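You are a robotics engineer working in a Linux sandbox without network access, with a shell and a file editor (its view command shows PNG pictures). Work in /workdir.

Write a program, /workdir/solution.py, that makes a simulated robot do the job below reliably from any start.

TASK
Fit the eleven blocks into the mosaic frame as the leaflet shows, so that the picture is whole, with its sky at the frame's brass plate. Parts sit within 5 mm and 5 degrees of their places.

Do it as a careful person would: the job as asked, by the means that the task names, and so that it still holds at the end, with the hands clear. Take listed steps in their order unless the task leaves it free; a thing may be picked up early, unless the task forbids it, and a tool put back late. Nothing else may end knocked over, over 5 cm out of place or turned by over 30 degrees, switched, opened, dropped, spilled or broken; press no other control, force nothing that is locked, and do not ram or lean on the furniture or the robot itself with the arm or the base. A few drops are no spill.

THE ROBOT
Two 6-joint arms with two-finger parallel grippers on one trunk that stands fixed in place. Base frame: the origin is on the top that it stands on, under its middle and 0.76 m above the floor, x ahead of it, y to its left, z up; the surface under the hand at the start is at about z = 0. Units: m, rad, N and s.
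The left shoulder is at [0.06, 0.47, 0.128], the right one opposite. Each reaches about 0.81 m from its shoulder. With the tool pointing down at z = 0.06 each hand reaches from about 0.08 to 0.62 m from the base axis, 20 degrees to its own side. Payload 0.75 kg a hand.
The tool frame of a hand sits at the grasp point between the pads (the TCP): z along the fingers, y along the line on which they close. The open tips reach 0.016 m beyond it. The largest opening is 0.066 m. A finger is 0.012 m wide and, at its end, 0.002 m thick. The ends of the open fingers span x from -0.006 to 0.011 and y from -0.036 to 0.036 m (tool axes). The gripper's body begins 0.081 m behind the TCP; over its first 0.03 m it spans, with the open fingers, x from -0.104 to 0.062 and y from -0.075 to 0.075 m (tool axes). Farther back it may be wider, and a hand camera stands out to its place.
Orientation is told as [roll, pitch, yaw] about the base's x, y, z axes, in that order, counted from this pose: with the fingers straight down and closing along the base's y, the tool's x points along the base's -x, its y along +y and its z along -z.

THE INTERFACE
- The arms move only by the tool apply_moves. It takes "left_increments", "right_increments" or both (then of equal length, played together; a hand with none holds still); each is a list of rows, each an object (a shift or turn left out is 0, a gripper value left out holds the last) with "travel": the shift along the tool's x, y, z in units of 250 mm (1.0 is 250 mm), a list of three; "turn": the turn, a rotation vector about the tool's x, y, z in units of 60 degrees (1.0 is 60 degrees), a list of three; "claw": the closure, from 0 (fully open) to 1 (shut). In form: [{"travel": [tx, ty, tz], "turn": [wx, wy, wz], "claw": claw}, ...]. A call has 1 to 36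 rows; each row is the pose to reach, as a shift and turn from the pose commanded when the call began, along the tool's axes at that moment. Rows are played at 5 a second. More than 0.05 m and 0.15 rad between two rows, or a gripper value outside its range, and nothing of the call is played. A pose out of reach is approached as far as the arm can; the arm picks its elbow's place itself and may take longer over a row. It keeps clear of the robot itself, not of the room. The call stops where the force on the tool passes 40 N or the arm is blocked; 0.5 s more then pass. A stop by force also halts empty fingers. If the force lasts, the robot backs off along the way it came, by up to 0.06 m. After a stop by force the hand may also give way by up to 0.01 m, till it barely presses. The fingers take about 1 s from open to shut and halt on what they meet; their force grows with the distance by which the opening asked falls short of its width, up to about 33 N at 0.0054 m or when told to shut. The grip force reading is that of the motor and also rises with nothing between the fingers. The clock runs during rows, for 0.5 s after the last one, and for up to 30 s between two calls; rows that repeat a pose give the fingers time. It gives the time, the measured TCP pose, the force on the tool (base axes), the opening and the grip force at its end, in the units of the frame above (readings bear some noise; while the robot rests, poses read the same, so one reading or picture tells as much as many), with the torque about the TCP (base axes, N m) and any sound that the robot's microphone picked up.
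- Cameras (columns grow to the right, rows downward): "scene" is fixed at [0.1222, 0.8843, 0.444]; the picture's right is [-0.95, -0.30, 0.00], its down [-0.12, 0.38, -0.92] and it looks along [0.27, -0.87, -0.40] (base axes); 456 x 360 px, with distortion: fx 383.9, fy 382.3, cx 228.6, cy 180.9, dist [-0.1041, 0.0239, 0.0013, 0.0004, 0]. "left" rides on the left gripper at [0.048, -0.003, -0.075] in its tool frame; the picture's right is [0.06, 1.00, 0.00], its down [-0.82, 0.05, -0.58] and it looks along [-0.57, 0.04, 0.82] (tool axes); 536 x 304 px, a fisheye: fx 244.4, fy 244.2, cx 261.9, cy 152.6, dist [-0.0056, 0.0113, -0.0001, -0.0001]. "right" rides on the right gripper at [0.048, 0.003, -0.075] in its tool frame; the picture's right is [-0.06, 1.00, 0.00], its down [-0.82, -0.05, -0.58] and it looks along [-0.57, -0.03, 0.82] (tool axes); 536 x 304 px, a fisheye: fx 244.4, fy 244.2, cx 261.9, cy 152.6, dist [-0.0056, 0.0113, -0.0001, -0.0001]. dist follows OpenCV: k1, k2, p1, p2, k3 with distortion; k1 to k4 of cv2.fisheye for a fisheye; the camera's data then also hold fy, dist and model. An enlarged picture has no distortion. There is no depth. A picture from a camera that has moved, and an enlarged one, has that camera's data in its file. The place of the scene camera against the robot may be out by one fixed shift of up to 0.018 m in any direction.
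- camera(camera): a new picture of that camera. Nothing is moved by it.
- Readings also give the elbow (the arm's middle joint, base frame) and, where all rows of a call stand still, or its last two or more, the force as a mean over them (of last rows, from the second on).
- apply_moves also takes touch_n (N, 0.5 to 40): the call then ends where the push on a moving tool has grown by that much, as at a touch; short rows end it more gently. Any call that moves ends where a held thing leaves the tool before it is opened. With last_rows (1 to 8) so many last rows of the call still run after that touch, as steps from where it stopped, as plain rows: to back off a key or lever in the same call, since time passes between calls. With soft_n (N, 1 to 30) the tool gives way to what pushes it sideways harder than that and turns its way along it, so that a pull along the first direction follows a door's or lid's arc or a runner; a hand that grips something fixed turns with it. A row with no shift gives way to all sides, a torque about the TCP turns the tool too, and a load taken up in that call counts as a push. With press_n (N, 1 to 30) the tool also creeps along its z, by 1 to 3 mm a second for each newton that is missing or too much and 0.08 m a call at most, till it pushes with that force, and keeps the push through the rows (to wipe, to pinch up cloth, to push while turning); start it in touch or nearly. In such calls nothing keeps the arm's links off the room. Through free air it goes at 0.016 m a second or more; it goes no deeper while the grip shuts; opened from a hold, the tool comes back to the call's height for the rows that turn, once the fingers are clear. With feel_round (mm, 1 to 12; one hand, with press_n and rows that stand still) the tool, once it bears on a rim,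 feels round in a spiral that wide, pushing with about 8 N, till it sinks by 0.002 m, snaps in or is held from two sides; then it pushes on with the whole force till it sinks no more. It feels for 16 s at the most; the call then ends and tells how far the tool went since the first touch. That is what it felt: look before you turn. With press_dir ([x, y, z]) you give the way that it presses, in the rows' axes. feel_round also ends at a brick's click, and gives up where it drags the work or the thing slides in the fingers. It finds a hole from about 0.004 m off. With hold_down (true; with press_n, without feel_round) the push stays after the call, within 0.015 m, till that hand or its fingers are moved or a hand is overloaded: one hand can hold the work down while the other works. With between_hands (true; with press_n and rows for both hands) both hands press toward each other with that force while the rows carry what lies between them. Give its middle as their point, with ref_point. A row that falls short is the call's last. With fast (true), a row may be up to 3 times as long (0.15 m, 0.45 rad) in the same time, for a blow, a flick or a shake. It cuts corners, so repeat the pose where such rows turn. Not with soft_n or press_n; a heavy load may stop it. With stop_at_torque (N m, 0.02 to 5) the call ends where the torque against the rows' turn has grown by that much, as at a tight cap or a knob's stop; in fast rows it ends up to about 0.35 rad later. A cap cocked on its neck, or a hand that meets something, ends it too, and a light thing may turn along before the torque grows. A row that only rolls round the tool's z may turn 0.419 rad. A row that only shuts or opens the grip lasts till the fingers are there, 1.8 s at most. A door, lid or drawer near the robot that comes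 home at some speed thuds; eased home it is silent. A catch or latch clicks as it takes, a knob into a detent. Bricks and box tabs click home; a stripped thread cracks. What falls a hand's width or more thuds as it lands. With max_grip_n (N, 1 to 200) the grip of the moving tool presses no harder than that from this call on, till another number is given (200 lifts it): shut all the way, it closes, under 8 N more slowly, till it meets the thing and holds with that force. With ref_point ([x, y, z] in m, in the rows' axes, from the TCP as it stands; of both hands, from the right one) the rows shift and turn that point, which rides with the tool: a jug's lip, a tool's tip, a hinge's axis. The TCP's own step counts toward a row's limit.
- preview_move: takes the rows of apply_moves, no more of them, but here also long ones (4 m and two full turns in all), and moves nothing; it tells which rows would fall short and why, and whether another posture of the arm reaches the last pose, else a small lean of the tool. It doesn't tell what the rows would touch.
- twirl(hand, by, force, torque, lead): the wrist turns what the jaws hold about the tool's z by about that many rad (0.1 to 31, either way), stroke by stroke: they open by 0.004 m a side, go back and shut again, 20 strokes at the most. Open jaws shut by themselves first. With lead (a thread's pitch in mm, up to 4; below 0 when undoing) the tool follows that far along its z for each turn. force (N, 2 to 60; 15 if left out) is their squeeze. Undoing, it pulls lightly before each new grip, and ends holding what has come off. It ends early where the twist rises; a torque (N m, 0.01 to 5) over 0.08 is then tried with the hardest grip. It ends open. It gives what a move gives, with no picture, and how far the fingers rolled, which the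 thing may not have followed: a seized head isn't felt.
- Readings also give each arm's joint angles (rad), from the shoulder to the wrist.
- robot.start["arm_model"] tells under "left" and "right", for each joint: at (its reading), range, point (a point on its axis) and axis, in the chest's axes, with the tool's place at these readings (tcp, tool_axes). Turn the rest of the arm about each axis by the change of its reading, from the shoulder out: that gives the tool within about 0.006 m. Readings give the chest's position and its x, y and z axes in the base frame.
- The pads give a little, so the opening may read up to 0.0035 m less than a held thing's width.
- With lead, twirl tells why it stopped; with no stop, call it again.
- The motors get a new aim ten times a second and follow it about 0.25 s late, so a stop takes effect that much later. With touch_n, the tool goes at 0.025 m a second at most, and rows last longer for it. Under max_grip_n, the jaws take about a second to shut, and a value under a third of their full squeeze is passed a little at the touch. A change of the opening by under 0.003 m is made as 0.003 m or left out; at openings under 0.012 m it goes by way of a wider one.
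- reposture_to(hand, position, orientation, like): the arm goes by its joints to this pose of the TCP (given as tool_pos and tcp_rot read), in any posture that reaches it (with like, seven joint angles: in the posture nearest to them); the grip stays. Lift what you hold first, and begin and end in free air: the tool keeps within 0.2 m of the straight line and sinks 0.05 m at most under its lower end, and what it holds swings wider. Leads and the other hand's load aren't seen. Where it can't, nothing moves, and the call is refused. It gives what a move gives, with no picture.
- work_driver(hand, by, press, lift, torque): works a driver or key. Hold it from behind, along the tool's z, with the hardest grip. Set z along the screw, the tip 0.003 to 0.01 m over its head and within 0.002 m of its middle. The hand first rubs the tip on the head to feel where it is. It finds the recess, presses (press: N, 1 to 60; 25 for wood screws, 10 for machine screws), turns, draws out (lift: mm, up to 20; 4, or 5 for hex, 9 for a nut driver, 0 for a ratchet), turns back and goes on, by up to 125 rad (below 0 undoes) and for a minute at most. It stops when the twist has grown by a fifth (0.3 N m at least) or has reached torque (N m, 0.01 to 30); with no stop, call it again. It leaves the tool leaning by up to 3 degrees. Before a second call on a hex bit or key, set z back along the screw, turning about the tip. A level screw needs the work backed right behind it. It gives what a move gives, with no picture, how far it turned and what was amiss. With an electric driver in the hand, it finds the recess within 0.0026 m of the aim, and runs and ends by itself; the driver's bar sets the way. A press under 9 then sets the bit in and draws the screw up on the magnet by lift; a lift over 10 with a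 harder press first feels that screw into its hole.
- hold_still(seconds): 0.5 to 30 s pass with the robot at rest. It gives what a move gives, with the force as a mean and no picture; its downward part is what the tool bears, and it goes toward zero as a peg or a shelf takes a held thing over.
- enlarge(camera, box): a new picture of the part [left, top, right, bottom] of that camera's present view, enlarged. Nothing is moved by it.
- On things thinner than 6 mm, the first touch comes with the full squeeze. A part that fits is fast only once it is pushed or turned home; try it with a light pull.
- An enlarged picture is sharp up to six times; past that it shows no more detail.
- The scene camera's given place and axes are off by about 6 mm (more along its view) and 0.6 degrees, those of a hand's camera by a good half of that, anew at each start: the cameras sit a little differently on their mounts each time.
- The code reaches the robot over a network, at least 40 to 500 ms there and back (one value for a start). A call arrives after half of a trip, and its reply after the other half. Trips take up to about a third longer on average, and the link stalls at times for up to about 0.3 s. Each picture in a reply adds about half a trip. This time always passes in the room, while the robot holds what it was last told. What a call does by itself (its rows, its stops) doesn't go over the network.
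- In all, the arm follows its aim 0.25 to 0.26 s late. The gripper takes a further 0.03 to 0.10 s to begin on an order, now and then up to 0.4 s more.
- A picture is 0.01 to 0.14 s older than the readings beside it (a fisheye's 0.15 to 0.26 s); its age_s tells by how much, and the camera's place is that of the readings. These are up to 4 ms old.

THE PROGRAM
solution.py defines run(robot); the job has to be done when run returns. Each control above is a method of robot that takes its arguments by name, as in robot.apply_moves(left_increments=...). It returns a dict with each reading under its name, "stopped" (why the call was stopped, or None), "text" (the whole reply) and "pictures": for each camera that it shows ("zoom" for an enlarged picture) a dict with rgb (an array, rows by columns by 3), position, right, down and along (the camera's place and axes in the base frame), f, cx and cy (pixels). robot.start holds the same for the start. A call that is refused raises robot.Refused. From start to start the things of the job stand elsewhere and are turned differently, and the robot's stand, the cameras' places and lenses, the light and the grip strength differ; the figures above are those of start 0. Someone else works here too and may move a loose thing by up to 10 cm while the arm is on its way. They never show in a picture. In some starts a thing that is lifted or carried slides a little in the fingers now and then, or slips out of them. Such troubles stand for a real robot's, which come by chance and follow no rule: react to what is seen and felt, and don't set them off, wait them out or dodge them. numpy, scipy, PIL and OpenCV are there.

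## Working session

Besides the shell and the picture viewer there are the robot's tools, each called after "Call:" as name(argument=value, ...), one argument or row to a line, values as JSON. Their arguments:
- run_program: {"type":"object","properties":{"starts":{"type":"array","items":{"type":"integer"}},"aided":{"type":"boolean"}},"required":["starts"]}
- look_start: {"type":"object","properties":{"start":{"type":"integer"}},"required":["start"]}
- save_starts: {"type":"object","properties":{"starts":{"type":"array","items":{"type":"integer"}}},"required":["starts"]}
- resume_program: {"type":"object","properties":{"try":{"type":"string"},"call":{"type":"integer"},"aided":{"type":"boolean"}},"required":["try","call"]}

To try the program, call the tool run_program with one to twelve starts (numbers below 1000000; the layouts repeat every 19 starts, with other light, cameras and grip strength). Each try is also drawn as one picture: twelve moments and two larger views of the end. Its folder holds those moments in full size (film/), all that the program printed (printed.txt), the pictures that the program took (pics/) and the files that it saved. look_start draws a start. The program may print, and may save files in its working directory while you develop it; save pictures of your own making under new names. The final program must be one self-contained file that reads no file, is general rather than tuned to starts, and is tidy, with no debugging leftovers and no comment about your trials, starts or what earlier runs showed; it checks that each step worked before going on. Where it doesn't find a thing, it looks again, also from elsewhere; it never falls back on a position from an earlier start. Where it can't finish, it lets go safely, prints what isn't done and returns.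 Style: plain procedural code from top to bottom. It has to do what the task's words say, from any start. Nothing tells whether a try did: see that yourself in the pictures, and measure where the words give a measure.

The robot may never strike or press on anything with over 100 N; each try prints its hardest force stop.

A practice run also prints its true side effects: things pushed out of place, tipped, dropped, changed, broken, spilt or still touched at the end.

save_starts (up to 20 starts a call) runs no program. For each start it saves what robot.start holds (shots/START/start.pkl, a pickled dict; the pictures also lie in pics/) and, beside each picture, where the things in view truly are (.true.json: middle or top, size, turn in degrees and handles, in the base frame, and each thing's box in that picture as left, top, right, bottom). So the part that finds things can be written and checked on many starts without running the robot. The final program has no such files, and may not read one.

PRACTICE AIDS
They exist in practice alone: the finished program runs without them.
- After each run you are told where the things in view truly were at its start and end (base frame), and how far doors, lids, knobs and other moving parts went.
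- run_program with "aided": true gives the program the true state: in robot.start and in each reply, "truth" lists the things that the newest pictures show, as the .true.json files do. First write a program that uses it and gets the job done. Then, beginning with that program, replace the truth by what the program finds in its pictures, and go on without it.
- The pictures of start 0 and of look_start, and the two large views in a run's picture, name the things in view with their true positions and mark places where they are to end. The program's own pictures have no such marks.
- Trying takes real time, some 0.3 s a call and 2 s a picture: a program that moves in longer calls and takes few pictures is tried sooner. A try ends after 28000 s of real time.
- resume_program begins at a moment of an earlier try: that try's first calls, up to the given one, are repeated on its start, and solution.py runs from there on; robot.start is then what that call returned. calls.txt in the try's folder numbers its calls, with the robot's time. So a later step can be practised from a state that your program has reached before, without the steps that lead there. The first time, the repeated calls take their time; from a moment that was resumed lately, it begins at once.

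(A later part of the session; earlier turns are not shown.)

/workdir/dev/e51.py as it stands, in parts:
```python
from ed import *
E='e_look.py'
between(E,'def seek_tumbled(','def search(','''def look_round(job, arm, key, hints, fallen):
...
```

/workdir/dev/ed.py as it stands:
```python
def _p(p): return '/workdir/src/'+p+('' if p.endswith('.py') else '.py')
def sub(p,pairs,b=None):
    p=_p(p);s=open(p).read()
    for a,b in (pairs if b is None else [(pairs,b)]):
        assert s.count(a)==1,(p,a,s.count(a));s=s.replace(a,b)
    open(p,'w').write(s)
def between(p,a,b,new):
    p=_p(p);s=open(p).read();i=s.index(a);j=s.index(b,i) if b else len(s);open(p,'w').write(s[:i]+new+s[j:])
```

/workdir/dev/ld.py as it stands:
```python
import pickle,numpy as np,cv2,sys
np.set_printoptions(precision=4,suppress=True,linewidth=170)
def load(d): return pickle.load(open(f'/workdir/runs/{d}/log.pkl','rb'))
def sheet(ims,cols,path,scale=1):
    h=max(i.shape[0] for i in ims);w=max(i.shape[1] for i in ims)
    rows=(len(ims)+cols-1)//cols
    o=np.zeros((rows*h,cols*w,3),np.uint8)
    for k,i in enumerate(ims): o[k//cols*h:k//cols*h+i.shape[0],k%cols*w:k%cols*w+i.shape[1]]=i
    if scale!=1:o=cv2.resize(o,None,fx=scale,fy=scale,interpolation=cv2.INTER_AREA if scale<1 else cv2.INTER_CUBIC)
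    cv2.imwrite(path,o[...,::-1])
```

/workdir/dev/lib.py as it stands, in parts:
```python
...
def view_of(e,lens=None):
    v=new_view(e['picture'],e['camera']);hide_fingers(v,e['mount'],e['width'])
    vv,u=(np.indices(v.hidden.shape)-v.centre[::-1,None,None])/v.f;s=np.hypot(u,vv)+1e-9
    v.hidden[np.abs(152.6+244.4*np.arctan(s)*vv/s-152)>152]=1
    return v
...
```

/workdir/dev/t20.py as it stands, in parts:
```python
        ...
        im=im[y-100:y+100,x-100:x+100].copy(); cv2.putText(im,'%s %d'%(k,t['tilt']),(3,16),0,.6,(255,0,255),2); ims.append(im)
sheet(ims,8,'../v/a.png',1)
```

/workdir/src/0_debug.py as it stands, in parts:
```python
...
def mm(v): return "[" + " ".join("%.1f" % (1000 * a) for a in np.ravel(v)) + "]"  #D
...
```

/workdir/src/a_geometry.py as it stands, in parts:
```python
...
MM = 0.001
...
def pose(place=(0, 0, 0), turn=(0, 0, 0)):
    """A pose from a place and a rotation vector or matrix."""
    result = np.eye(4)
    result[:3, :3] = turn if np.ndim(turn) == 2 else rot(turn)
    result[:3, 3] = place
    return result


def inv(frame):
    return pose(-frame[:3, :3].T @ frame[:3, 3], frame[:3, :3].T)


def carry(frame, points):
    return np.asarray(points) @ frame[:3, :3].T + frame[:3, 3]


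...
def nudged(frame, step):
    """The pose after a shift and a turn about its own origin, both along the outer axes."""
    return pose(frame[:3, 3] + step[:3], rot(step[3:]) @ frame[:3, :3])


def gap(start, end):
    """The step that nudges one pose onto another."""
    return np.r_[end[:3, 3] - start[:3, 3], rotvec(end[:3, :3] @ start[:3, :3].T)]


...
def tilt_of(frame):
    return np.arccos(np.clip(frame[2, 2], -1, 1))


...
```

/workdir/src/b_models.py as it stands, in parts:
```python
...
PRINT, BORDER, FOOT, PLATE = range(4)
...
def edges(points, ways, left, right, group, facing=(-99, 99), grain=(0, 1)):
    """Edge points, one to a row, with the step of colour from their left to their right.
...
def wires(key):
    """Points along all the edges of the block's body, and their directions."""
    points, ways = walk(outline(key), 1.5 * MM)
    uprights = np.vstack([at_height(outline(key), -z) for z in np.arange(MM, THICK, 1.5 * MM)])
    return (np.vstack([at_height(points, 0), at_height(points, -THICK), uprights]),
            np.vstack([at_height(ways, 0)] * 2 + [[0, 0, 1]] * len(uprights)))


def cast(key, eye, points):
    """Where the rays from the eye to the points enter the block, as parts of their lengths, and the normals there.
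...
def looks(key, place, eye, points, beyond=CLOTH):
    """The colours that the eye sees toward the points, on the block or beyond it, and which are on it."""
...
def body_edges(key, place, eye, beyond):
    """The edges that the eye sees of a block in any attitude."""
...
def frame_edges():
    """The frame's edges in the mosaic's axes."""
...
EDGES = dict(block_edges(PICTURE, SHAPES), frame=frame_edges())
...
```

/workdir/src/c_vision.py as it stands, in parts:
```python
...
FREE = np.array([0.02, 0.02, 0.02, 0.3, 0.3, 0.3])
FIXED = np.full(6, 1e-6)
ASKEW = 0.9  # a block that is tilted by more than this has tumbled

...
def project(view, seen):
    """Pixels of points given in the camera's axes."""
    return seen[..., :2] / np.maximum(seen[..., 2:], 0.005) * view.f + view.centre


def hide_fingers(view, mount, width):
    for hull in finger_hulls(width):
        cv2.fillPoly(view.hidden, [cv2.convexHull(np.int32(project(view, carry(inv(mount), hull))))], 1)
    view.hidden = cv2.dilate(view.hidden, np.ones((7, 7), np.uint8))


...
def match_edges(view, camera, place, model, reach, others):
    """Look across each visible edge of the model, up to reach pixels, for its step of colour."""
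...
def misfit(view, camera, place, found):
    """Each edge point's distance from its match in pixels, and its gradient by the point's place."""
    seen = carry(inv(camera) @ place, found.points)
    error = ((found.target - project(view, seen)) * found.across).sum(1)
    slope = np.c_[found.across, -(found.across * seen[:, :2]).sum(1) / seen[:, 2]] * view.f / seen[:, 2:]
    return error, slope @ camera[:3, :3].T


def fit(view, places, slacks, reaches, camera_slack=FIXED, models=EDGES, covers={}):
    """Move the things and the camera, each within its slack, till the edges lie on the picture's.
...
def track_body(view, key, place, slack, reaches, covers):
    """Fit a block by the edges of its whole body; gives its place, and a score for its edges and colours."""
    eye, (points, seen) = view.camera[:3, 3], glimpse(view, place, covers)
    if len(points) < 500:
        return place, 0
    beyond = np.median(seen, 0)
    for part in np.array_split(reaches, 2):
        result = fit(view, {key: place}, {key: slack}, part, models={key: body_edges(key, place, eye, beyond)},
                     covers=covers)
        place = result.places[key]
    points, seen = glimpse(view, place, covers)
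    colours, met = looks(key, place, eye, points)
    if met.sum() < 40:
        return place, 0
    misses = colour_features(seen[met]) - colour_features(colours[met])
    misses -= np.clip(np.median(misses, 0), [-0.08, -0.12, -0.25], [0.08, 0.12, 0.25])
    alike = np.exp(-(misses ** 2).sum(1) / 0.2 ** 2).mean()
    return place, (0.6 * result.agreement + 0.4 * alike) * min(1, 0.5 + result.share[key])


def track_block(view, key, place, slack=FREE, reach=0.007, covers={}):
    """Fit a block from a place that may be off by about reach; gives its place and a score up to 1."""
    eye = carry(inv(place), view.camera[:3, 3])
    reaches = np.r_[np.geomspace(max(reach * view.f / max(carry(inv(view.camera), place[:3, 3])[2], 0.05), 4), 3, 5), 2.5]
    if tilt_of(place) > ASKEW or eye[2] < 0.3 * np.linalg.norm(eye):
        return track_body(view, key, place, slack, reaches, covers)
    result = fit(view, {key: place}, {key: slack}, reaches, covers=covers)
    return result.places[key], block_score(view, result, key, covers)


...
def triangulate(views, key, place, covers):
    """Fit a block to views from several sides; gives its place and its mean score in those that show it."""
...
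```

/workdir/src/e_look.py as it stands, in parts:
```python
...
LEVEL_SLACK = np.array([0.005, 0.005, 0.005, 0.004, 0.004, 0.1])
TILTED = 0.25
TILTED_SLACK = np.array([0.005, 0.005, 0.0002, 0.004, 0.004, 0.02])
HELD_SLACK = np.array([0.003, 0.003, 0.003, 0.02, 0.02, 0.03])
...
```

View /workdir/v/a.png

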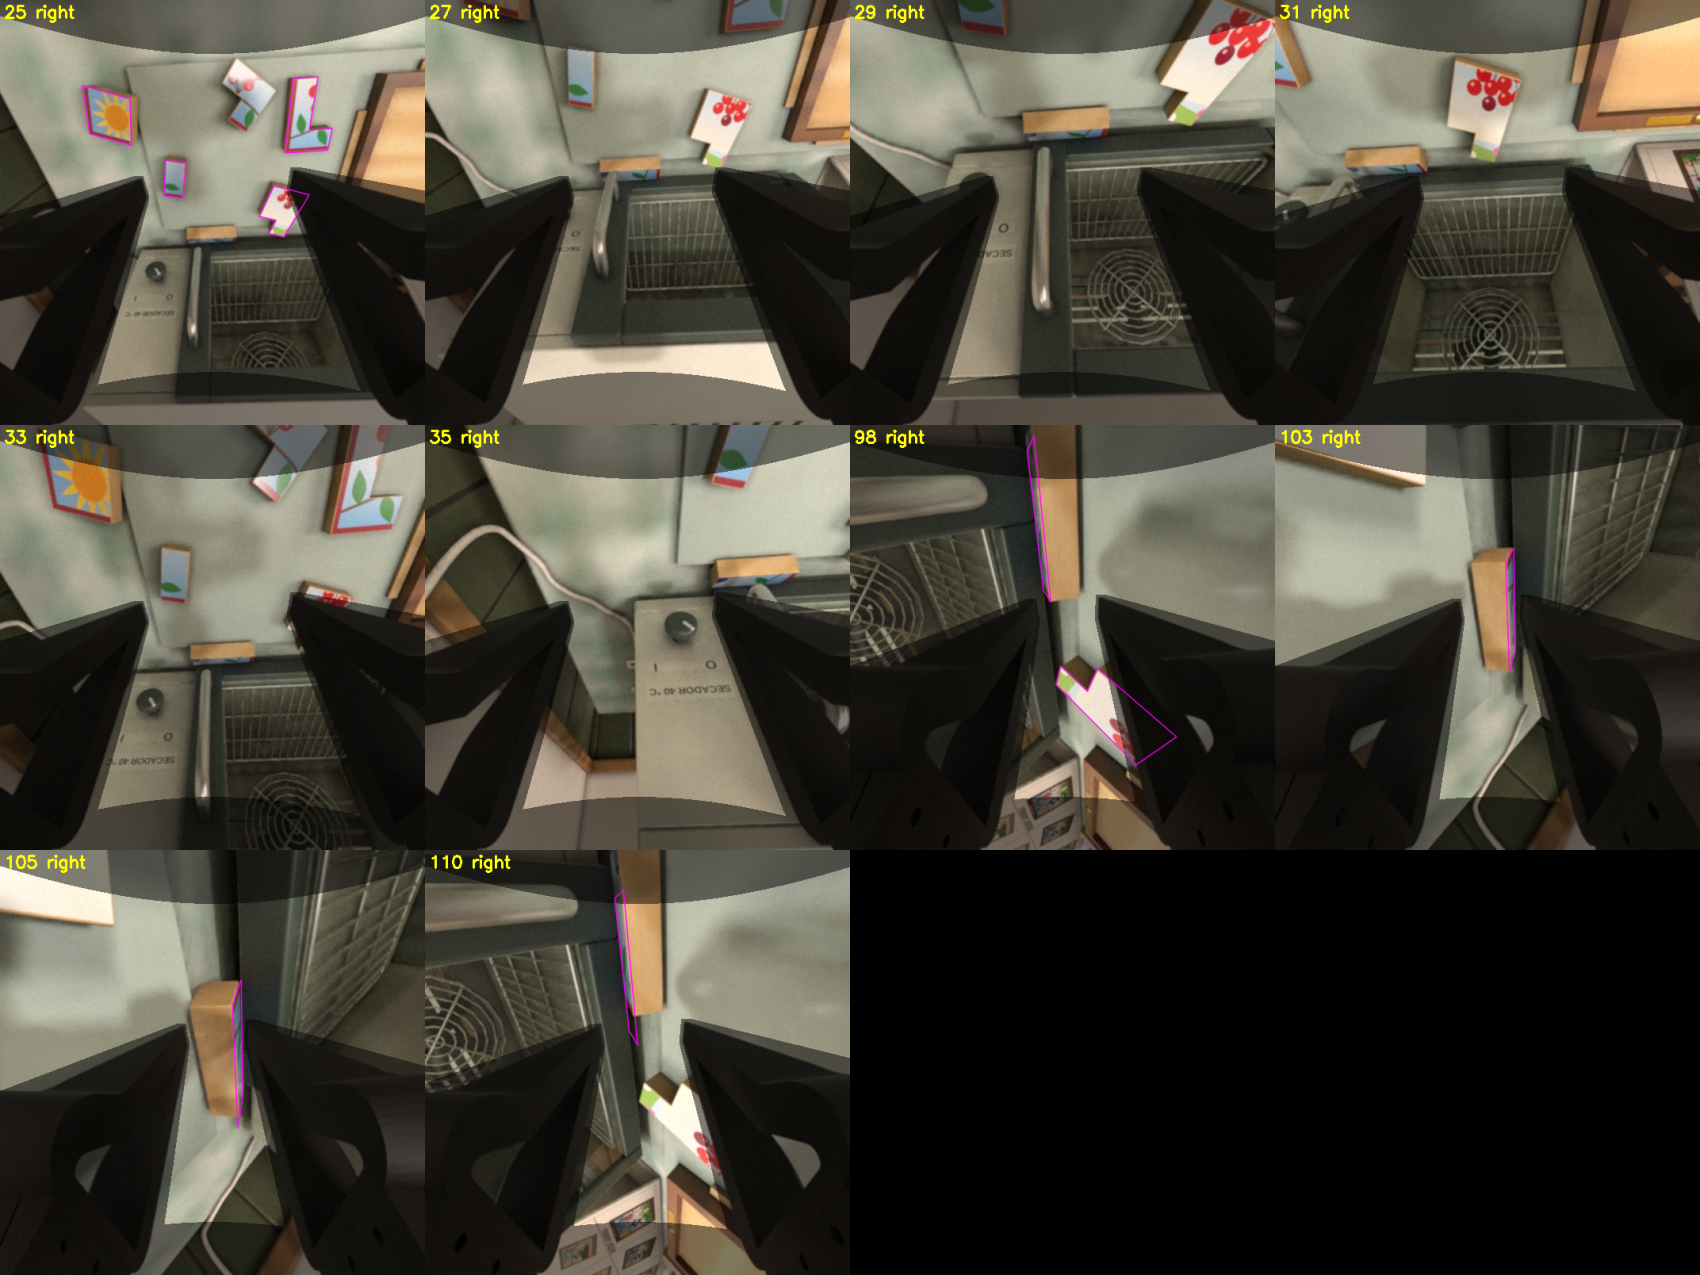

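```bash
cd /workdir; sed -n '/^def behind/,/^def colour_features/p' src/c_vision.py; sed -n '/^def likeness/,/^def glimpse/p' src/c_vision.py; sed -n '/^def edges/,/^def frame_edges/p' src/b_models.py; head -8 src/b_models.py
```

```text
def behind(eye, points, key, place):
    """Which of the points the block hides from the eye."""
    return cast(key, carry(inv(place), eye), carry(inv(place), points))[0] < 0.97


def match_edges(view, camera, place, model, reach, others):
    """Look across each visible edge of the model, up to reach pixels, for its step of colour."""
    relative = inv(camera) @ place
    span = max(2.0, reach / 3)
    model = model[::int(np.clip(reach / 3, 1, 3))]
    points, ways = model[:, :3], model[:, 3:6]
    seen, sight = carry(relative, points), inv(relative)[:3, 3] - points
    facing = (sight[:, 0] * ways[:, 1] - sight[:, 1] * ways[:, 0]) / (sight[:, 2] + 1e-9)
    pixels = project(view, seen)
    along = project(view, carry(relative, points + 1e-4 * ways)) - pixels
    along /= np.linalg.norm(along, axis=1, keepdims=True) + 1e-12
    grain = np.maximum(span * seen[:, 2] / view.f, 1e-5)
    due = (facing > model[:, 10]) & (facing <= model[:, 11]) & (grain > model[:, 12]) & (grain <= model[:, 13])
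    use = np.nonzero(due & (seen[:, 2] > 0.02) & in_sight(view, pixels))[0]
    for key, other in others.items():
        use = use[~behind(camera[:3, 3], carry(place, points[use]), key, other)]
    found = SimpleNamespace(points=points[use], group=model[use, 9], share=len(use) / max(due.sum(), 1),
                            across=along[use, ::-1] * [-1, 1], target=pixels[use], good=np.zeros(len(use), bool))
    if len(use):
        blur = int(reach / 7)
        if blur not in view.blurred:
            view.blurred[blur] = cv2.GaussianBlur(view.image, (0, 0), blur)
        count = int(np.ceil(4 * reach / span))
        offsets = np.arange(-count - 3, count + 4) * span / 4
        line = found.target[:, None] + found.across[:, None] * offsets[:, None]
        profile = sum(cv2.remap(view.blurred[blur], np.float32(line + k * along[use, None]), None, cv2.INTER_LINEAR,
                                borderMode=cv2.BORDER_REPLICATE) for k in (-0.8, 0.8)) / 2
        change = (profile[:, 4:] - profile[:, :-4]) / ((profile[:, 4:] + profile[:, :-4]) / 2 + 40)
        wanted = (change * model[use, None, 6:9]).sum(2)
        merit = (wanted - 0.5 * np.sqrt(np.maximum((change ** 2).sum(2) - wanted ** 2, 0)))[:, 1:-1]
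        merit[(wanted[:, 1:-1] < wanted[:, 2:]) | (wanted[:, 1:-1] < wanted[:, :-2])] = 0
        offsets, rows = offsets[3:-3], np.arange(len(use))
        best = np.argmax(merit * (1 - 0.5 * (offsets / reach) ** 2), 1)
        before, peak, after = (wanted[rows, best + k] for k in range(3))
        between = np.clip((after - before) / np.maximum(2 * peak - before - after, 1e-6), -1, 1)
        found.target = found.target + found.across * (offsets[best] + between * span / 8)[:, None]
        found.good = merit[rows, best] > 0.04
    return found


def misfit(view, camera, place, found):
    """Each edge point's distance from its match in pixels, and its gradient by the point's place."""
    seen = carry(inv(camera) @ place, found.points)
    error = ((found.target - project(view, seen)) * found.across).sum(1)
    slope = np.c_[found.across, -(found.across * seen[:, :2]).sum(1) / seen[:, 2]] * view.f / seen[:, 2:]
    return error, slope @ camera[:3, :3].T


def fit(view, places, slacks, reaches, camera_slack=FIXED, models=EDGES, covers={}):
    """Move the things and the camera, each within its slack, till the edges lie on the picture's.

    Gives the camera with its doubt, the places, for each thing its support (the part of
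    its visible edges that was found) and share (the part that is visible), and the agreement of all.
    """
    keys, camera, places, start = list(places), view.camera, dict(places), dict(places)
    stiffness = np.concatenate([camera_slack] + [slacks[key] for key in keys]) ** -2.0
    for reach in reaches:
        blocks = dict(covers, **{key: places[key] for key in keys if key in NAMES})
        matches = {key: match_edges(view, camera, places[key], models[key], reach,
                                    {k: blocks[k] for k in blocks if k != key}) for key in keys}
        for scale in (reach / 2, reach / 3, reach / 4):
            normal = np.diag(stiffness)
            pull = stiffness * np.concatenate([gap(camera, view.camera)] + [gap(places[k], start[k]) for k in keys])
            for i, key in enumerate(keys):
                found = matches[key]
                error, slope = misfit(view, camera, places[key], found)
                points = carry(places[key], found.points)
                jacobian = np.c_[-slope, -np.cross(points - camera[:3, 3], slope),
                                 slope, np.cross(points - places[key][:3, 3], slope)]
                weight = found.good * np.array([1, 0.6, 0.3, 0.6])[found.group.astype(int)]
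                weight = weight / (1 + (error / scale) ** 2) ** 2 / (reach / 2) ** 2
                index = np.r_[0:6, 6 * i + 6:6 * i + 12]
                normal[np.ix_(index, index)] += jacobian.T @ (jacobian * weight[:, None])
                pull[index] += jacobian.T @ (error * weight)
            steps = np.linalg.solve(normal, pull).reshape(-1, 6)
            camera = nudged(camera, steps[0])
            places = {key: nudged(places[key], step) for key, step in zip(keys, steps[1:])}
    result = SimpleNamespace(camera=camera, places=places, support={}, share={}, doubt=np.linalg.inv(normal)[:6, :6])
    hits = []
    for key, found in matches.items():
        hit = found.good & (np.abs(misfit(view, camera, places[key], found)[0]) < max(0.8, reaches[-1] / 4))
        result.support[key] = [hit[found.group == g].sum() / (np.sum(found.group == g) + 4) for g in range(4)]
        result.share[key] = found.share
        hits += list(hit[found.group <= BORDER])
    result.agreement = sum(hits) / (len(hits) + 20)
    return result


def colour_features(image):
def likeness(view, camera, key, place, covers):
    """How well the colours on the block's top agree with its part of the picture, up to 1."""
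    spots = (CELLS[key][:, None] + np.mgrid[-12:13:2, -12:13:2].reshape(2, -1).T * MM).reshape(-1, 2)
    points = carry(place, at_height(spots, 0))
    pixels = project(view, carry(inv(camera), points))
    use = in_sight(view, pixels)
    for other in covers:
        use &= ~behind(camera[:3, 3], points, other, covers[other])
    if use.sum() < 50:
        return 0
    seen = colour_features(cv2.remap(view.image, np.float32(pixels[None, use]), None, cv2.INTER_LINEAR)[0])
    known = colour_features(printed(PICTURE, spots[use] + home(key)[:2, 3]))
    cast = np.linalg.norm(seen.mean(0) - known.mean(0))
    seen, known = seen - seen.mean(0), known - known.mean(0)
    return (seen * known).sum() / np.sqrt((seen ** 2).sum() * (known ** 2).sum() + 1e-6) - max(cast - 0.3, 0)


def block_score(view, result, key, covers):
    """How sure a fitted block is, up to 1; other things reach about 0.55."""
    support = result.support[key]
    alike = likeness(view, result.camera, key, result.places[key], covers)
    return (0.45 * support[PRINT] + 0.25 * support[BORDER] + 0.3 * alike) * min(1, 0.5 + result.share[key])


def glimpse(view, place, covers):
def edges(points, ways, left, right, group, facing=(-99, 99), grain=(0, 1)):
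    """Edge points, one to a row, with the step of colour from their left to their right.

    An edge counts only while the wall on its right faces the camera by the given
    slopes, and while the search compares colours the given distances apart.
    """
    left, right = np.asarray(left, float), np.asarray(right, float)
    step = (right - left) / ((right + left) / 2 + 40)
    step = step / (np.linalg.norm(step, axis=-1, keepdims=True) + 1e-9)
    columns = (points, ways, step, [group], facing, grain)
    return np.hstack([np.broadcast_to(c, (len(points), np.shape(c)[-1])) for c in columns])


def ring(polygon, z, step, *args, **kwargs):
    points, ways = walk(polygon, step)
    return edges(at_height(points, z), at_height(ways, 0), *args, **kwargs)


def block_edges(image, shapes):
    """For each block, the edges of its print, of its top's border and of its foot."""
    points, ways = (np.vstack(part) for part in zip(*(walk(polygon, 1.0) for polygon, _ in shapes)))
    points, ways = (points - [98, 84]) * [MM, -MM], ways * [1, -1]
    right = ways[:, ::-1] * [MM, -MM]
    inner, outer = printed(image, points - 0.35 * right), printed(image, points + 0.35 * right)
    clean = np.abs(inner - outer).sum(1) > 60
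    for along in (-0.5 * MM, 0, 0.5 * MM):
        clean &= np.abs(printed(image, points - right + along * ways) - inner).sum(1) < 15
        clean &= np.abs(printed(image, points + right + along * ways) - outer).sum(1) < 15
    models = {}
    for key in NAMES:
        middle, body = home(key)[:2, 3], np.float32(outline(key, 2 * MM) / MM)
        own = [i for i in np.nonzero(clean)[0]
               if cv2.pointPolygonTest(body, tuple((points[i] - middle) / MM), False) > 0]
        parts = [edges(at_height(points[own] - middle, 0), at_height(ways[own], 0), inner[own], outer[own], PRINT)]
        fine = 0.9 * MM
        for inset, beyond, facing, grain in ((1.07, WOOD, (-99, 99), (0, fine)), (0.8, SIDE, (0.1, 99), (fine, 1)),
                                             (0.7, CLOTH, (-99, 0.1), (fine, 1))):
            border, border_ways = walk(outline(key, inset * MM), MM)
            within = printed(image, border + middle + border_ways[:, ::-1] * [-MM, MM])
            parts.append(edges(at_height(border, 0), at_height(border_ways, 0), within, beyond, BORDER, facing, grain))
        models[key] = np.vstack(parts + [ring(outline(key), -THICK, 2 * MM, SIDE, CLOTH, FOOT, (0.15, 99))])
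    return models


def wires(key):
    """Points along all the edges of the block's body, and their directions."""
    points, ways = walk(outline(key), 1.5 * MM)
    uprights = np.vstack([at_height(outline(key), -z) for z in np.arange(MM, THICK, 1.5 * MM)])
    return (np.vstack([at_height(points, 0), at_height(points, -THICK), uprights]),
            np.vstack([at_height(ways, 0)] * 2 + [[0, 0, 1]] * len(uprights)))


def cast(key, eye, points):
    """Where the rays from the eye to the points enter the block, as parts of their lengths, and the normals there.

    All is in the block's axes. The part is infinite for a ray that misses.
    """
    rays, half = points - eye + 1e-12, np.array([CELL / 2 - INSET, CELL / 2 - INSET, THICK / 2])
    middles, spread = (at_height(SPOTS[key], -THICK / 2)[:, None] - eye) / rays, half / np.abs(rays)
    first = (middles - spread).max(2)
    first[first > (middles + spread).min(2)] = np.inf
    faces = (middles[first.argmin(0), np.arange(len(rays))] - spread).argmax(1)
    return first.min(0), -np.sign(rays) * np.eye(3)[faces]


def looks(key, place, eye, points, beyond=CLOTH):
    """The colours that the eye sees toward the points, on the block or beyond it, and which are on it."""
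    eye, points = carry(inv(place), eye), carry(inv(place), points)
    parts, normals = cast(key, eye, points)
    met = parts < np.inf
    spots = eye + np.where(met, parts, 1)[:, None] * (points - eye)
    colours = np.where(normals[:, 2:] > 0, printed(PICTURE, spots[:, :2] + home(key)[:2, 3]), WOOD)
    light = 0.62 + (0.36 * normals + 3 * spots) @ place[2, :3]
    return np.where(met[:, None], colours * light[:, None], beyond), met


def body_edges(key, place, eye, beyond):
    """The edges that the eye sees of a block in any attitude."""
    (points, ways), own_eye = wires(key), carry(inv(place), eye)
    aside = np.cross(own_eye - points, ways)
    aside *= 0.8 * MM / np.linalg.norm(aside, axis=1, keepdims=True)
    left, right = (looks(key, place, eye, carry(place, points + side * aside), beyond)[0] for side in (1, -1))
    seen = (cast(key, own_eye, points)[0] > 0.99) & (np.abs(left - right).sum(1) > 40)
    shown = (EDGES[key][:, 9] == PRINT) & (own_eye[2] > 0.3 * np.linalg.norm(own_eye))
    return np.vstack([edges(points, ways, left, right, BORDER)[seen], EDGES[key][shown]])


def frame_edges():
# ---------------------------------------------------------------- what things look like

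WOOD, SIDE, CLOTH = (205, 165, 110), (110, 82, 48), (150, 172, 160)
FLOOR, RIM, WALL, BRASS = (195, 155, 100), (105, 68, 50), (70, 42, 22), (160, 120, 30)
PRINT, BORDER, FOOT, PLATE = range(4)
RASTER = 6  # pixels per millimetre
```

```bash
cd /workdir/dev; cat > t25.py <<'EOF'
from lib import *
true=pose([0.129,-0.317,0.015],[0,np.radians(33),0])@pose([0,0,0.01])
def err(p): 
    g=gap(true,p);return '%s %s'%(mm(g[:3]),np.degrees(g[3:]).round(0))
for d,rounds,apps in (('033_start115',(29,31,33,35),(98,103,105,110)),('033_start134',(29,31,33,35),()),('033_start153',(29,31,33,35),(96,99,101)),('033_start172',(29,31,33,35),(46,51,56,58))):
    L={e['call']:e for e in load(d) if e['tag']=='view'}
    start=nudged(true,np.array([.003,-.002,.004,.02,-.07,.02]))
    V=[view_of(L[c]) for c in rounds]
    p,s=triangulate(V,'m',start,{})
    print(d,'round %.2f'%s,err(p),['%.2f'%track_block(v,'m',p)[1] for v in V])
    for name,t in (('flip',pose(turn=[0,0,np.pi])),('side',pose([0,0,-.01],[0,np.pi/2,0])@pose([0,0,.01])),('side2',pose([0,0,-.01],[0,-np.pi/2,0])@pose([0,0,.01])),('60',pose([0,0,-.01],[0,.5,0])@pose([0,0,.01]))):
        q,s=triangulate(V,'m',true@t,{});print('     ',name,'%.2f'%s,round(np.degrees(tilt_of(q))),end='')
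    print()
    for c in apps:
        q,s=track_block(view_of(L[c]),'m',p,TILTED_SLACK,0.012);print('   app',c,'%.2f'%s,err(q))
EOF
python t25.py; cat > e53.py <<'EOF'
from ed import *
between('b_models.py','def body_edges(','def frame_edges(','')
sub('c_vision.py','def glimpse(','''def body_edges(view, key, place, reach):
    """The edges that the view has of a block in any attitude, against the colours that it shows reach beyond them."""
    (points, ways), eye = wires(key), carry(inv(place), view.camera[:3, 3])
    aside = np.cross(eye - points, ways)
    aside /= np.linalg.norm(aside, axis=1, keepdims=True)
    left, right = (looks(key, place, view.camera[:3, 3], carry(place, points + 0.8 * MM * way),
                         colours_at(view, carry(place, points + reach * way)))[0] for way in (aside, -aside))
    seen = (cast(key, eye, points)[0] > 0.99) & (np.abs(left - right).sum(1) > 40)
    shown = (EDGES[key][:, 9] == PRINT) & (eye[2] > 0.3 * np.linalg.norm(eye))
    return np.vstack([edges(points, ways, left, right, BORDER)[seen], EDGES[key][shown]])


def glimpse(''')
sub('c_vision.py','def hide_fingers(','''def colours_at(view, points):
    pixels = project(view, carry(inv(view.camera), points))
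    return cv2.remap(view.image, np.float32(pixels[None]), None, cv2.INTER_LINEAR, borderMode=cv2.BORDER_REPLICATE)[0]


def hide_fingers(''')
sub('c_vision.py','''    beyond = np.median(seen, 0)
    for part in np.array_split(reaches, 2):
        result = fit(view, {key: place}, {key: slack}, part, models={key: body_edges(key, place, eye, beyond)},
                     covers=covers)
''','''    for part, beyond in zip(np.array_split(reaches, 2), (0.009, 0.003)):
        result = fit(view, {key: place}, {key: slack}, part, models={key: body_edges(view, key, place, beyond)},
                     covers=covers)
''')
sub('c_vision.py','eye[2] < 0.3 * np.linalg.norm(eye):\n        return track_body','eye[2] < (0.3 if tilt_of(place) < TILTED else 0.6) * np.linalg.norm(eye):\n        return track_body')
sub('c_vision.py','ASKEW = 0.9  # a block that is tilted by more than this has tumbled','TILTED, ASKEW = 0.25, 0.9  # a block that is tilted by more than these leans on something, or has tumbled')
sub('e_look.py','TILTED = 0.25\n','')
EOF
python e53.py; python t25.py
```

```text
033_start115 round 0.56 [-0.3 1.1 2.7] [ 0. -2.  0.] ['0.56', '0.60', '0.57', '0.52']
      flip 0.31 33      side 0.52 144      side2 0.08 43      60 0.68 61
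   app 98 0.57 [0.2 0.8 2.7] [ 0. -2. -0.]
   app 103 0.53 [3.1 2.4 2.7] [-0. -2.  0.]
   app 105 0.52 [3.8 1.3 2.7] [ 0. -2. -0.]
   app 110 0.52 [0.2 0.4 2.7] [ 0. -2. -0.]
033_start134 round 0.57 [0.6 -1.5 -0.6] [-1. -4. -1.] ['0.56', '0.65', '0.49', '0.62']
      flip 0.28 30      side 0.61 140      side2 0.11 43      60 0.65 63
033_start153 round 0.58 [-1.9 0.8 1.2] [ 2. -1.  2.] ['0.53', '0.58', '0.48', '0.55']
      flip 0.18 30      side 0.55 141      side2 0.06 42      60 0.62 64
   app 96 0.63 [-1.3 0.2 1.2] [ 2. -1.  2.]
   app 99 0.62 [-0.7 0.5 1.2] [ 2. -1.  2.]
   app 101 0.53 [0.2 0.5 1.2] [ 2. -1.  2.]
033_start172 round 0.61 [-0.2 -3.2 0.5] [-1. -3. -1.] ['0.59', '0.68', '0.51', '0.68']
      flip 0.27 30      side 0.60 152      side2 0.06 43      60 0.62 60
   app 46 0.53 [0.6 0.5 0.5] [-1. -3. -2.]
   app 51 0.55 [0.6 -3.3 0.5] [-1. -3. -1.]
   app 56 0.54 [0.5 -0.6 0.5] [-1. -3. -2.]
   app 58 0.50 [1.3 0.1 0.5] [-1. -3. -2.]
033_start115 round 0.58 [-0.1 0.9 2.6] [ 1. -1.  1.] ['0.61', '0.60', '0.62', '0.53']
      flip 0.46 29      side 0.57 132      side2 0.07 50      60 0.68 61
   app 98 0.60 [-0.0 0.5 2.6] [ 1. -1.  0.]
   app 103 0.55 [3.8 2.3 2.6] [ 1. -1.  1.]
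   app 105 0.54 [4.1 1.9 2.7] [ 1. -1.  1.]
   app 110 0.60 [0.2 1.0 2.6] [ 1. -1.  0.]
033_start134 round 0.66 [2.0 -1.5 -1.2] [0. 1. 0.] ['0.71', '0.61', '0.70', '0.63']
      flip 0.50 30      side 0.49 128      side2 0.10 44      60 0.64 63
033_start153 round 0.62 [-1.7 1.0 1.1] [ 0. -0.  1.] ['0.65', '0.58', '0.67', '0.55']
      flip 0.48 30      side 0.60 139      side2 0.06 44      60 0.45 76
   app 96 0.63 [-2.7 -0.3 1.1] [ 0. -0.  0.]
   app 99 0.62 [-1.9 0.2 1.1] [ 1. -0. -0.]
   app 101 0.71 [0.1 0.4 1.0] [ 0. -0.  1.]
033_start172 round 0.64 [0.6 -3.3 0.3] [ 0. -0.  1.] ['0.66', '0.65', '0.64', '0.59']
      flip 0.52 30      side 0.56 138      side2 0.17 55      60 0.59 60
   app 46 0.63 [0.2 -0.3 0.3] [ 0. -0. -0.]
   app 51 0.60 [-0.1 -2.1 0.3] [ 0. -0.  0.]
   app 56 0.64 [0.3 -0.6 0.3] [ 0. -0.  0.]
   app 58 0.66 [1.7 -0.7 0.3] [ 0. -0.  0.]
```

```bash
cd /workdir/dev; cat > t26.py <<'EOF'
from lib import *
true=pose([0.129,-0.317,0.015],[0,np.radians(33),0])@pose([0,0,0.01])
ims=[]
for d in ('033_start115','033_start172'):
  L={e['call']:e for e in load(d) if e['tag']=='view'}
  V=[view_of(L[c]) for c in (29,31,33,35)]
  for t in (np.eye(4),pose([0,0,-.01],[0,.5,0])@pose([0,0,.01])):
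    p,s=triangulate(V,'m',true@t,{})
    for v in V:
        q,s=track_block(v,'m',p,FREE/10)
        m=body_edges(v,'m',q,.003);f=match_edges(v,v.camera,q,m,2.5,{});hit=f.good&(np.abs(misfit(v,v.camera,q,f)[0])<.8)
        c=project(v,carry(inv(v.camera)@q,[[0,0,-.01]]))[0];K=3
        im=cv2.warpAffine(np.uint8(v.image),np.array([[K,0,210-K*c[0]],[0,K,120-K*c[1]]]),(420,240),flags=cv2.INTER_CUBIC)
        for a,h in zip(project(v,carry(inv(v.camera)@q,f.points)),hit): cv2.circle(im,tuple(np.int32((a-c)*K+[210,120])),1,(0,255,0) if h else (255,0,0),-1)
        cv2.putText(im,'%.2f hit %.2f tilt %d'%(s,hit.mean(),np.degrees(tilt_of(q))),(5,22),0,.7,(255,255,0),2);ims.append(im)
cv2.imwrite('../v/a.png',np.vstack([np.hstack(ims[i:i+4]) for i in range(0,16,4)])[:,:,::-1])
EOF
python t26.py
```

```text
(no output)
```

View /workdir/v/a.png

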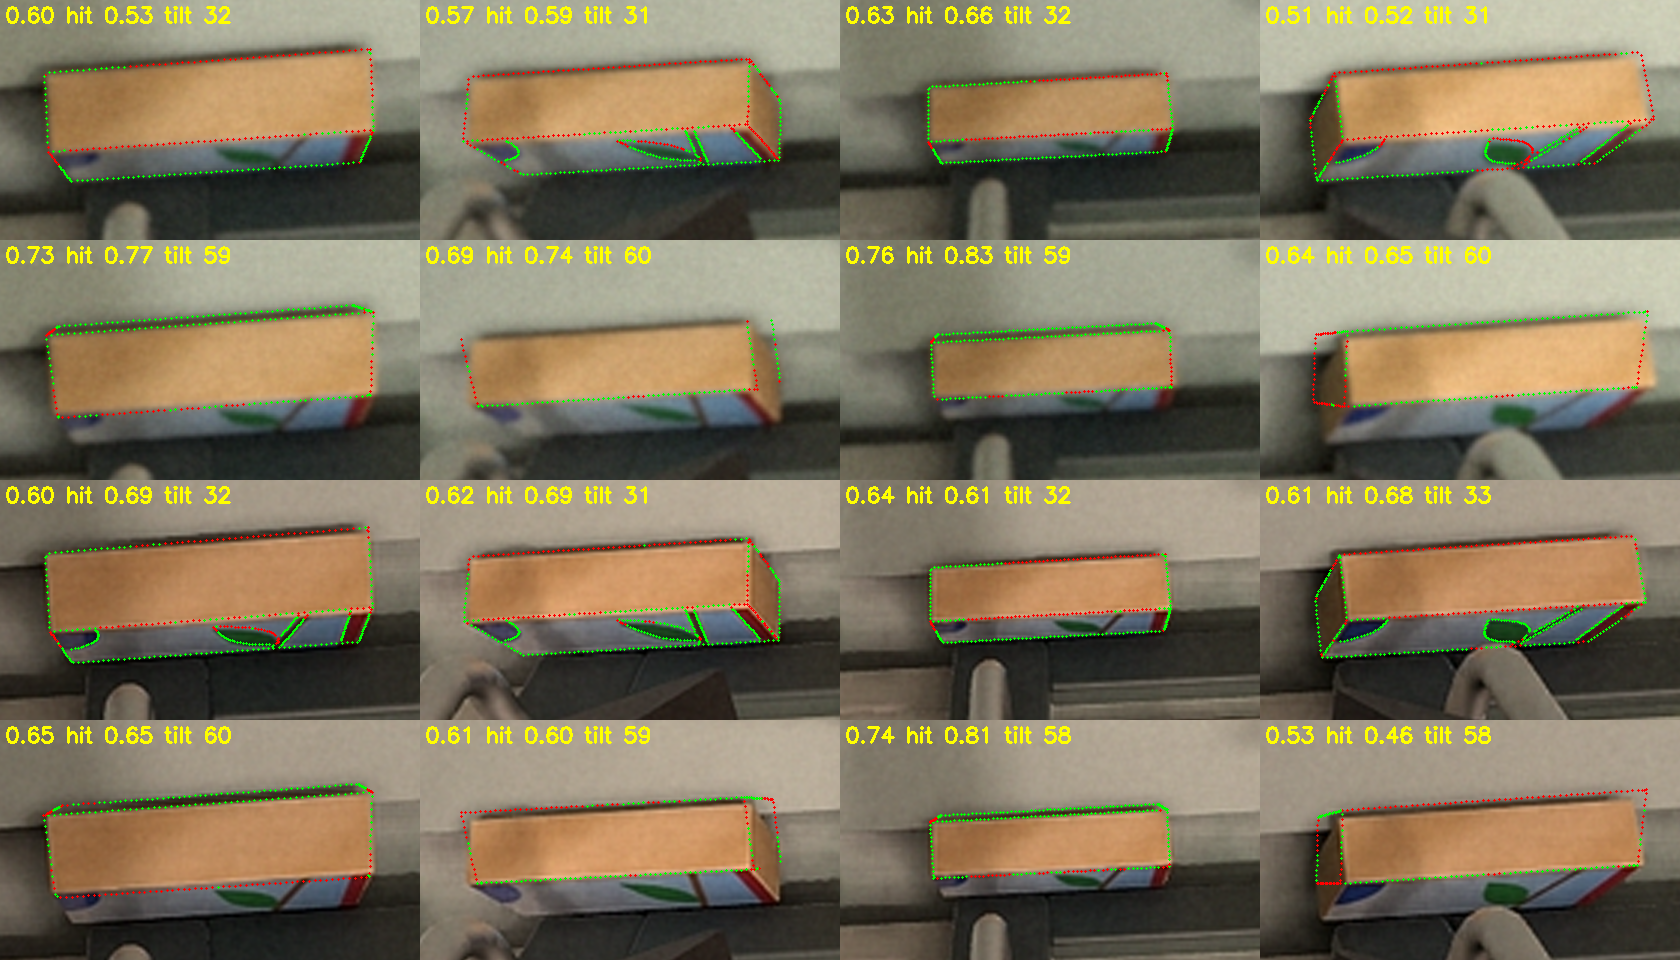

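```bash
cd /workdir/dev; python - <<'EOF'
from ed import *
sub('c_vision.py','(0.009, 0.003)','(0.009, 0.0018)')
sub('c_vision.py','''    return place, (0.6 * result.agreement + 0.4 * alike) * min(1, 0.5 + result.share[key])''','''    score = 0.6 * result.agreement + 0.4 * alike + 0.2 * result.support[key][PRINT] ** 2
    return place, score * min(1, 0.5 + result.share[key])''')
EOF
python t25.py; cat t22.py
```

```text
033_start115 round 0.66 [-0.1 1.1 2.6] [ 1. -1.  1.] ['0.79', '0.73', '0.76', '0.61']
      flip 0.47 29      side 0.56 132      side2 0.07 51      60 0.69 61
   app 98 0.65 [0.0 0.5 2.7] [ 1. -1.  1.]
   app 103 0.64 [3.5 2.4 2.7] [ 1. -1.  1.]
   app 105 0.61 [4.1 2.0 2.7] [ 1. -1.  1.]
   app 110 0.61 [0.1 1.0 2.7] [ 1. -1.  0.]
033_start134 round 0.83 [2.1 -1.7 -1.2] [-0.  1.  0.] ['0.91', '0.88', '0.88', '0.86']
      flip 0.52 30      side 0.50 127      side2 0.10 45      60 0.64 63
033_start153 round 0.77 [-1.1 1.0 0.8] [0. 0. 1.] ['0.84', '0.77', '0.83', '0.65']
      flip 0.48 30      side 0.63 140      side2 0.06 44      60 0.49 72
   app 96 0.75 [-1.0 0.4 0.9] [0. 0. 1.]
   app 99 0.74 [-0.4 0.7 0.9] [0. 0. 1.]
   app 101 0.73 [0.3 0.6 0.9] [0. 0. 1.]
033_start172 round 0.83 [0.9 -3.2 0.0] [-0.  0.  1.] ['0.84', '0.76', '0.82', '0.79']
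      flip 0.53 30      side 0.57 139      side2 0.16 56      60 0.59 60
   app 46 0.73 [1.6 0.1 0.1] [-0.  0.  0.]
   app 51 0.71 [0.7 -2.6 0.0] [-0.  0. -0.]
   app 56 0.72 [1.6 -0.5 0.0] [-0.  0.  0.]
   app 58 0.71 [1.9 -0.1 0.1] [-0.  0.  0.]
from lib import *
LOOSE=np.array([0.004,0.004,0.004,0.03,0.03,0.03])
def find_all(views,key,near,covers):
    out=[]
    for view,x in zip(views,(-.02,-.11,.06)):
        out=find_tumbled(view,key,np.array([near[0]+x+.02,near[1],.035]),covers)
        if out and out[0][1]>.6: break
    res=[]
    for p,sc in out[:12]:
        q,s=triangulate(views,key,p,covers)
        res.append((s,[],sc,q))
    return sorted(res,key=lambda e:-e[0]) or [(0,[],0,np.eye(4))]
NV=2
ims=[]
d=sys.argv[1]
L=load(d); seen={}
f=np.array({'123':[.35,0,0],'126':[.35,-.1,0],'137':[.35,0,0]}[d[-3:]])
for e in L:
    if e['tag']=='view' and 'lost' in e: seen.setdefault(e['lost'][0],[]).append(e)
for k,es in seen.items():
    if len(sys.argv)>2 and k not in sys.argv[2]: continue
    t=[e['truth'].get(NAMES[k]+' mosaic block') for e in es]; t=[a for a in t if a][-1]
    t0=time.time();views=[view_of(e) for e in es]
    res=find_all(views,k,es[0]['lost'][1],{})
    def desc(r):
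        p=r[3];return '%.2f %s g%.2f off %s tilt %.0f yaw %.0f'%(r[0],np.round(r[1],2),r[2],mm(carry(p,[0,0,-.01])+f-t['centre']),np.degrees(tilt_of(p)),np.degrees(np.arctan2(p[1,2],p[0,2])))
    other=[r for r in res if r[3][:3,2]@res[0][3][:3,2]<.7 or np.linalg.norm(gap(r[3],res[0][3])[:3])>.025]
    print(k,t['tilt'],'%.0fs'%(time.time()-t0),desc(res[0]),'| next %.2f'%other[0][0] if other else '',flush=True)
    for e,v in list(zip(es,views))[1:5]:
        p=res[0][3];im=e['picture']['rgb'].copy()
        m=body_edges(k,p,v.camera[:3,3],CLOTH)
        for a in project(v,carry(inv(v.camera)@p,m[::2,:3])): cv2.circle(im,tuple(np.int32(np.clip(a,-9,999))),0,(255,0,255),-1)
        u=project(v,carry(inv(v.camera),np.array(t['centre'])-f));im=cv2.copyMakeBorder(im,150,150,150,150,cv2.BORDER_CONSTANT); x,y=np.int32(np.clip(u,0,535))+150
        ims.append(im[y-100:y+100,x-100:x+100].copy())
sheet(ims,8,'../v/a%s.png'%d[-3:],1)
```

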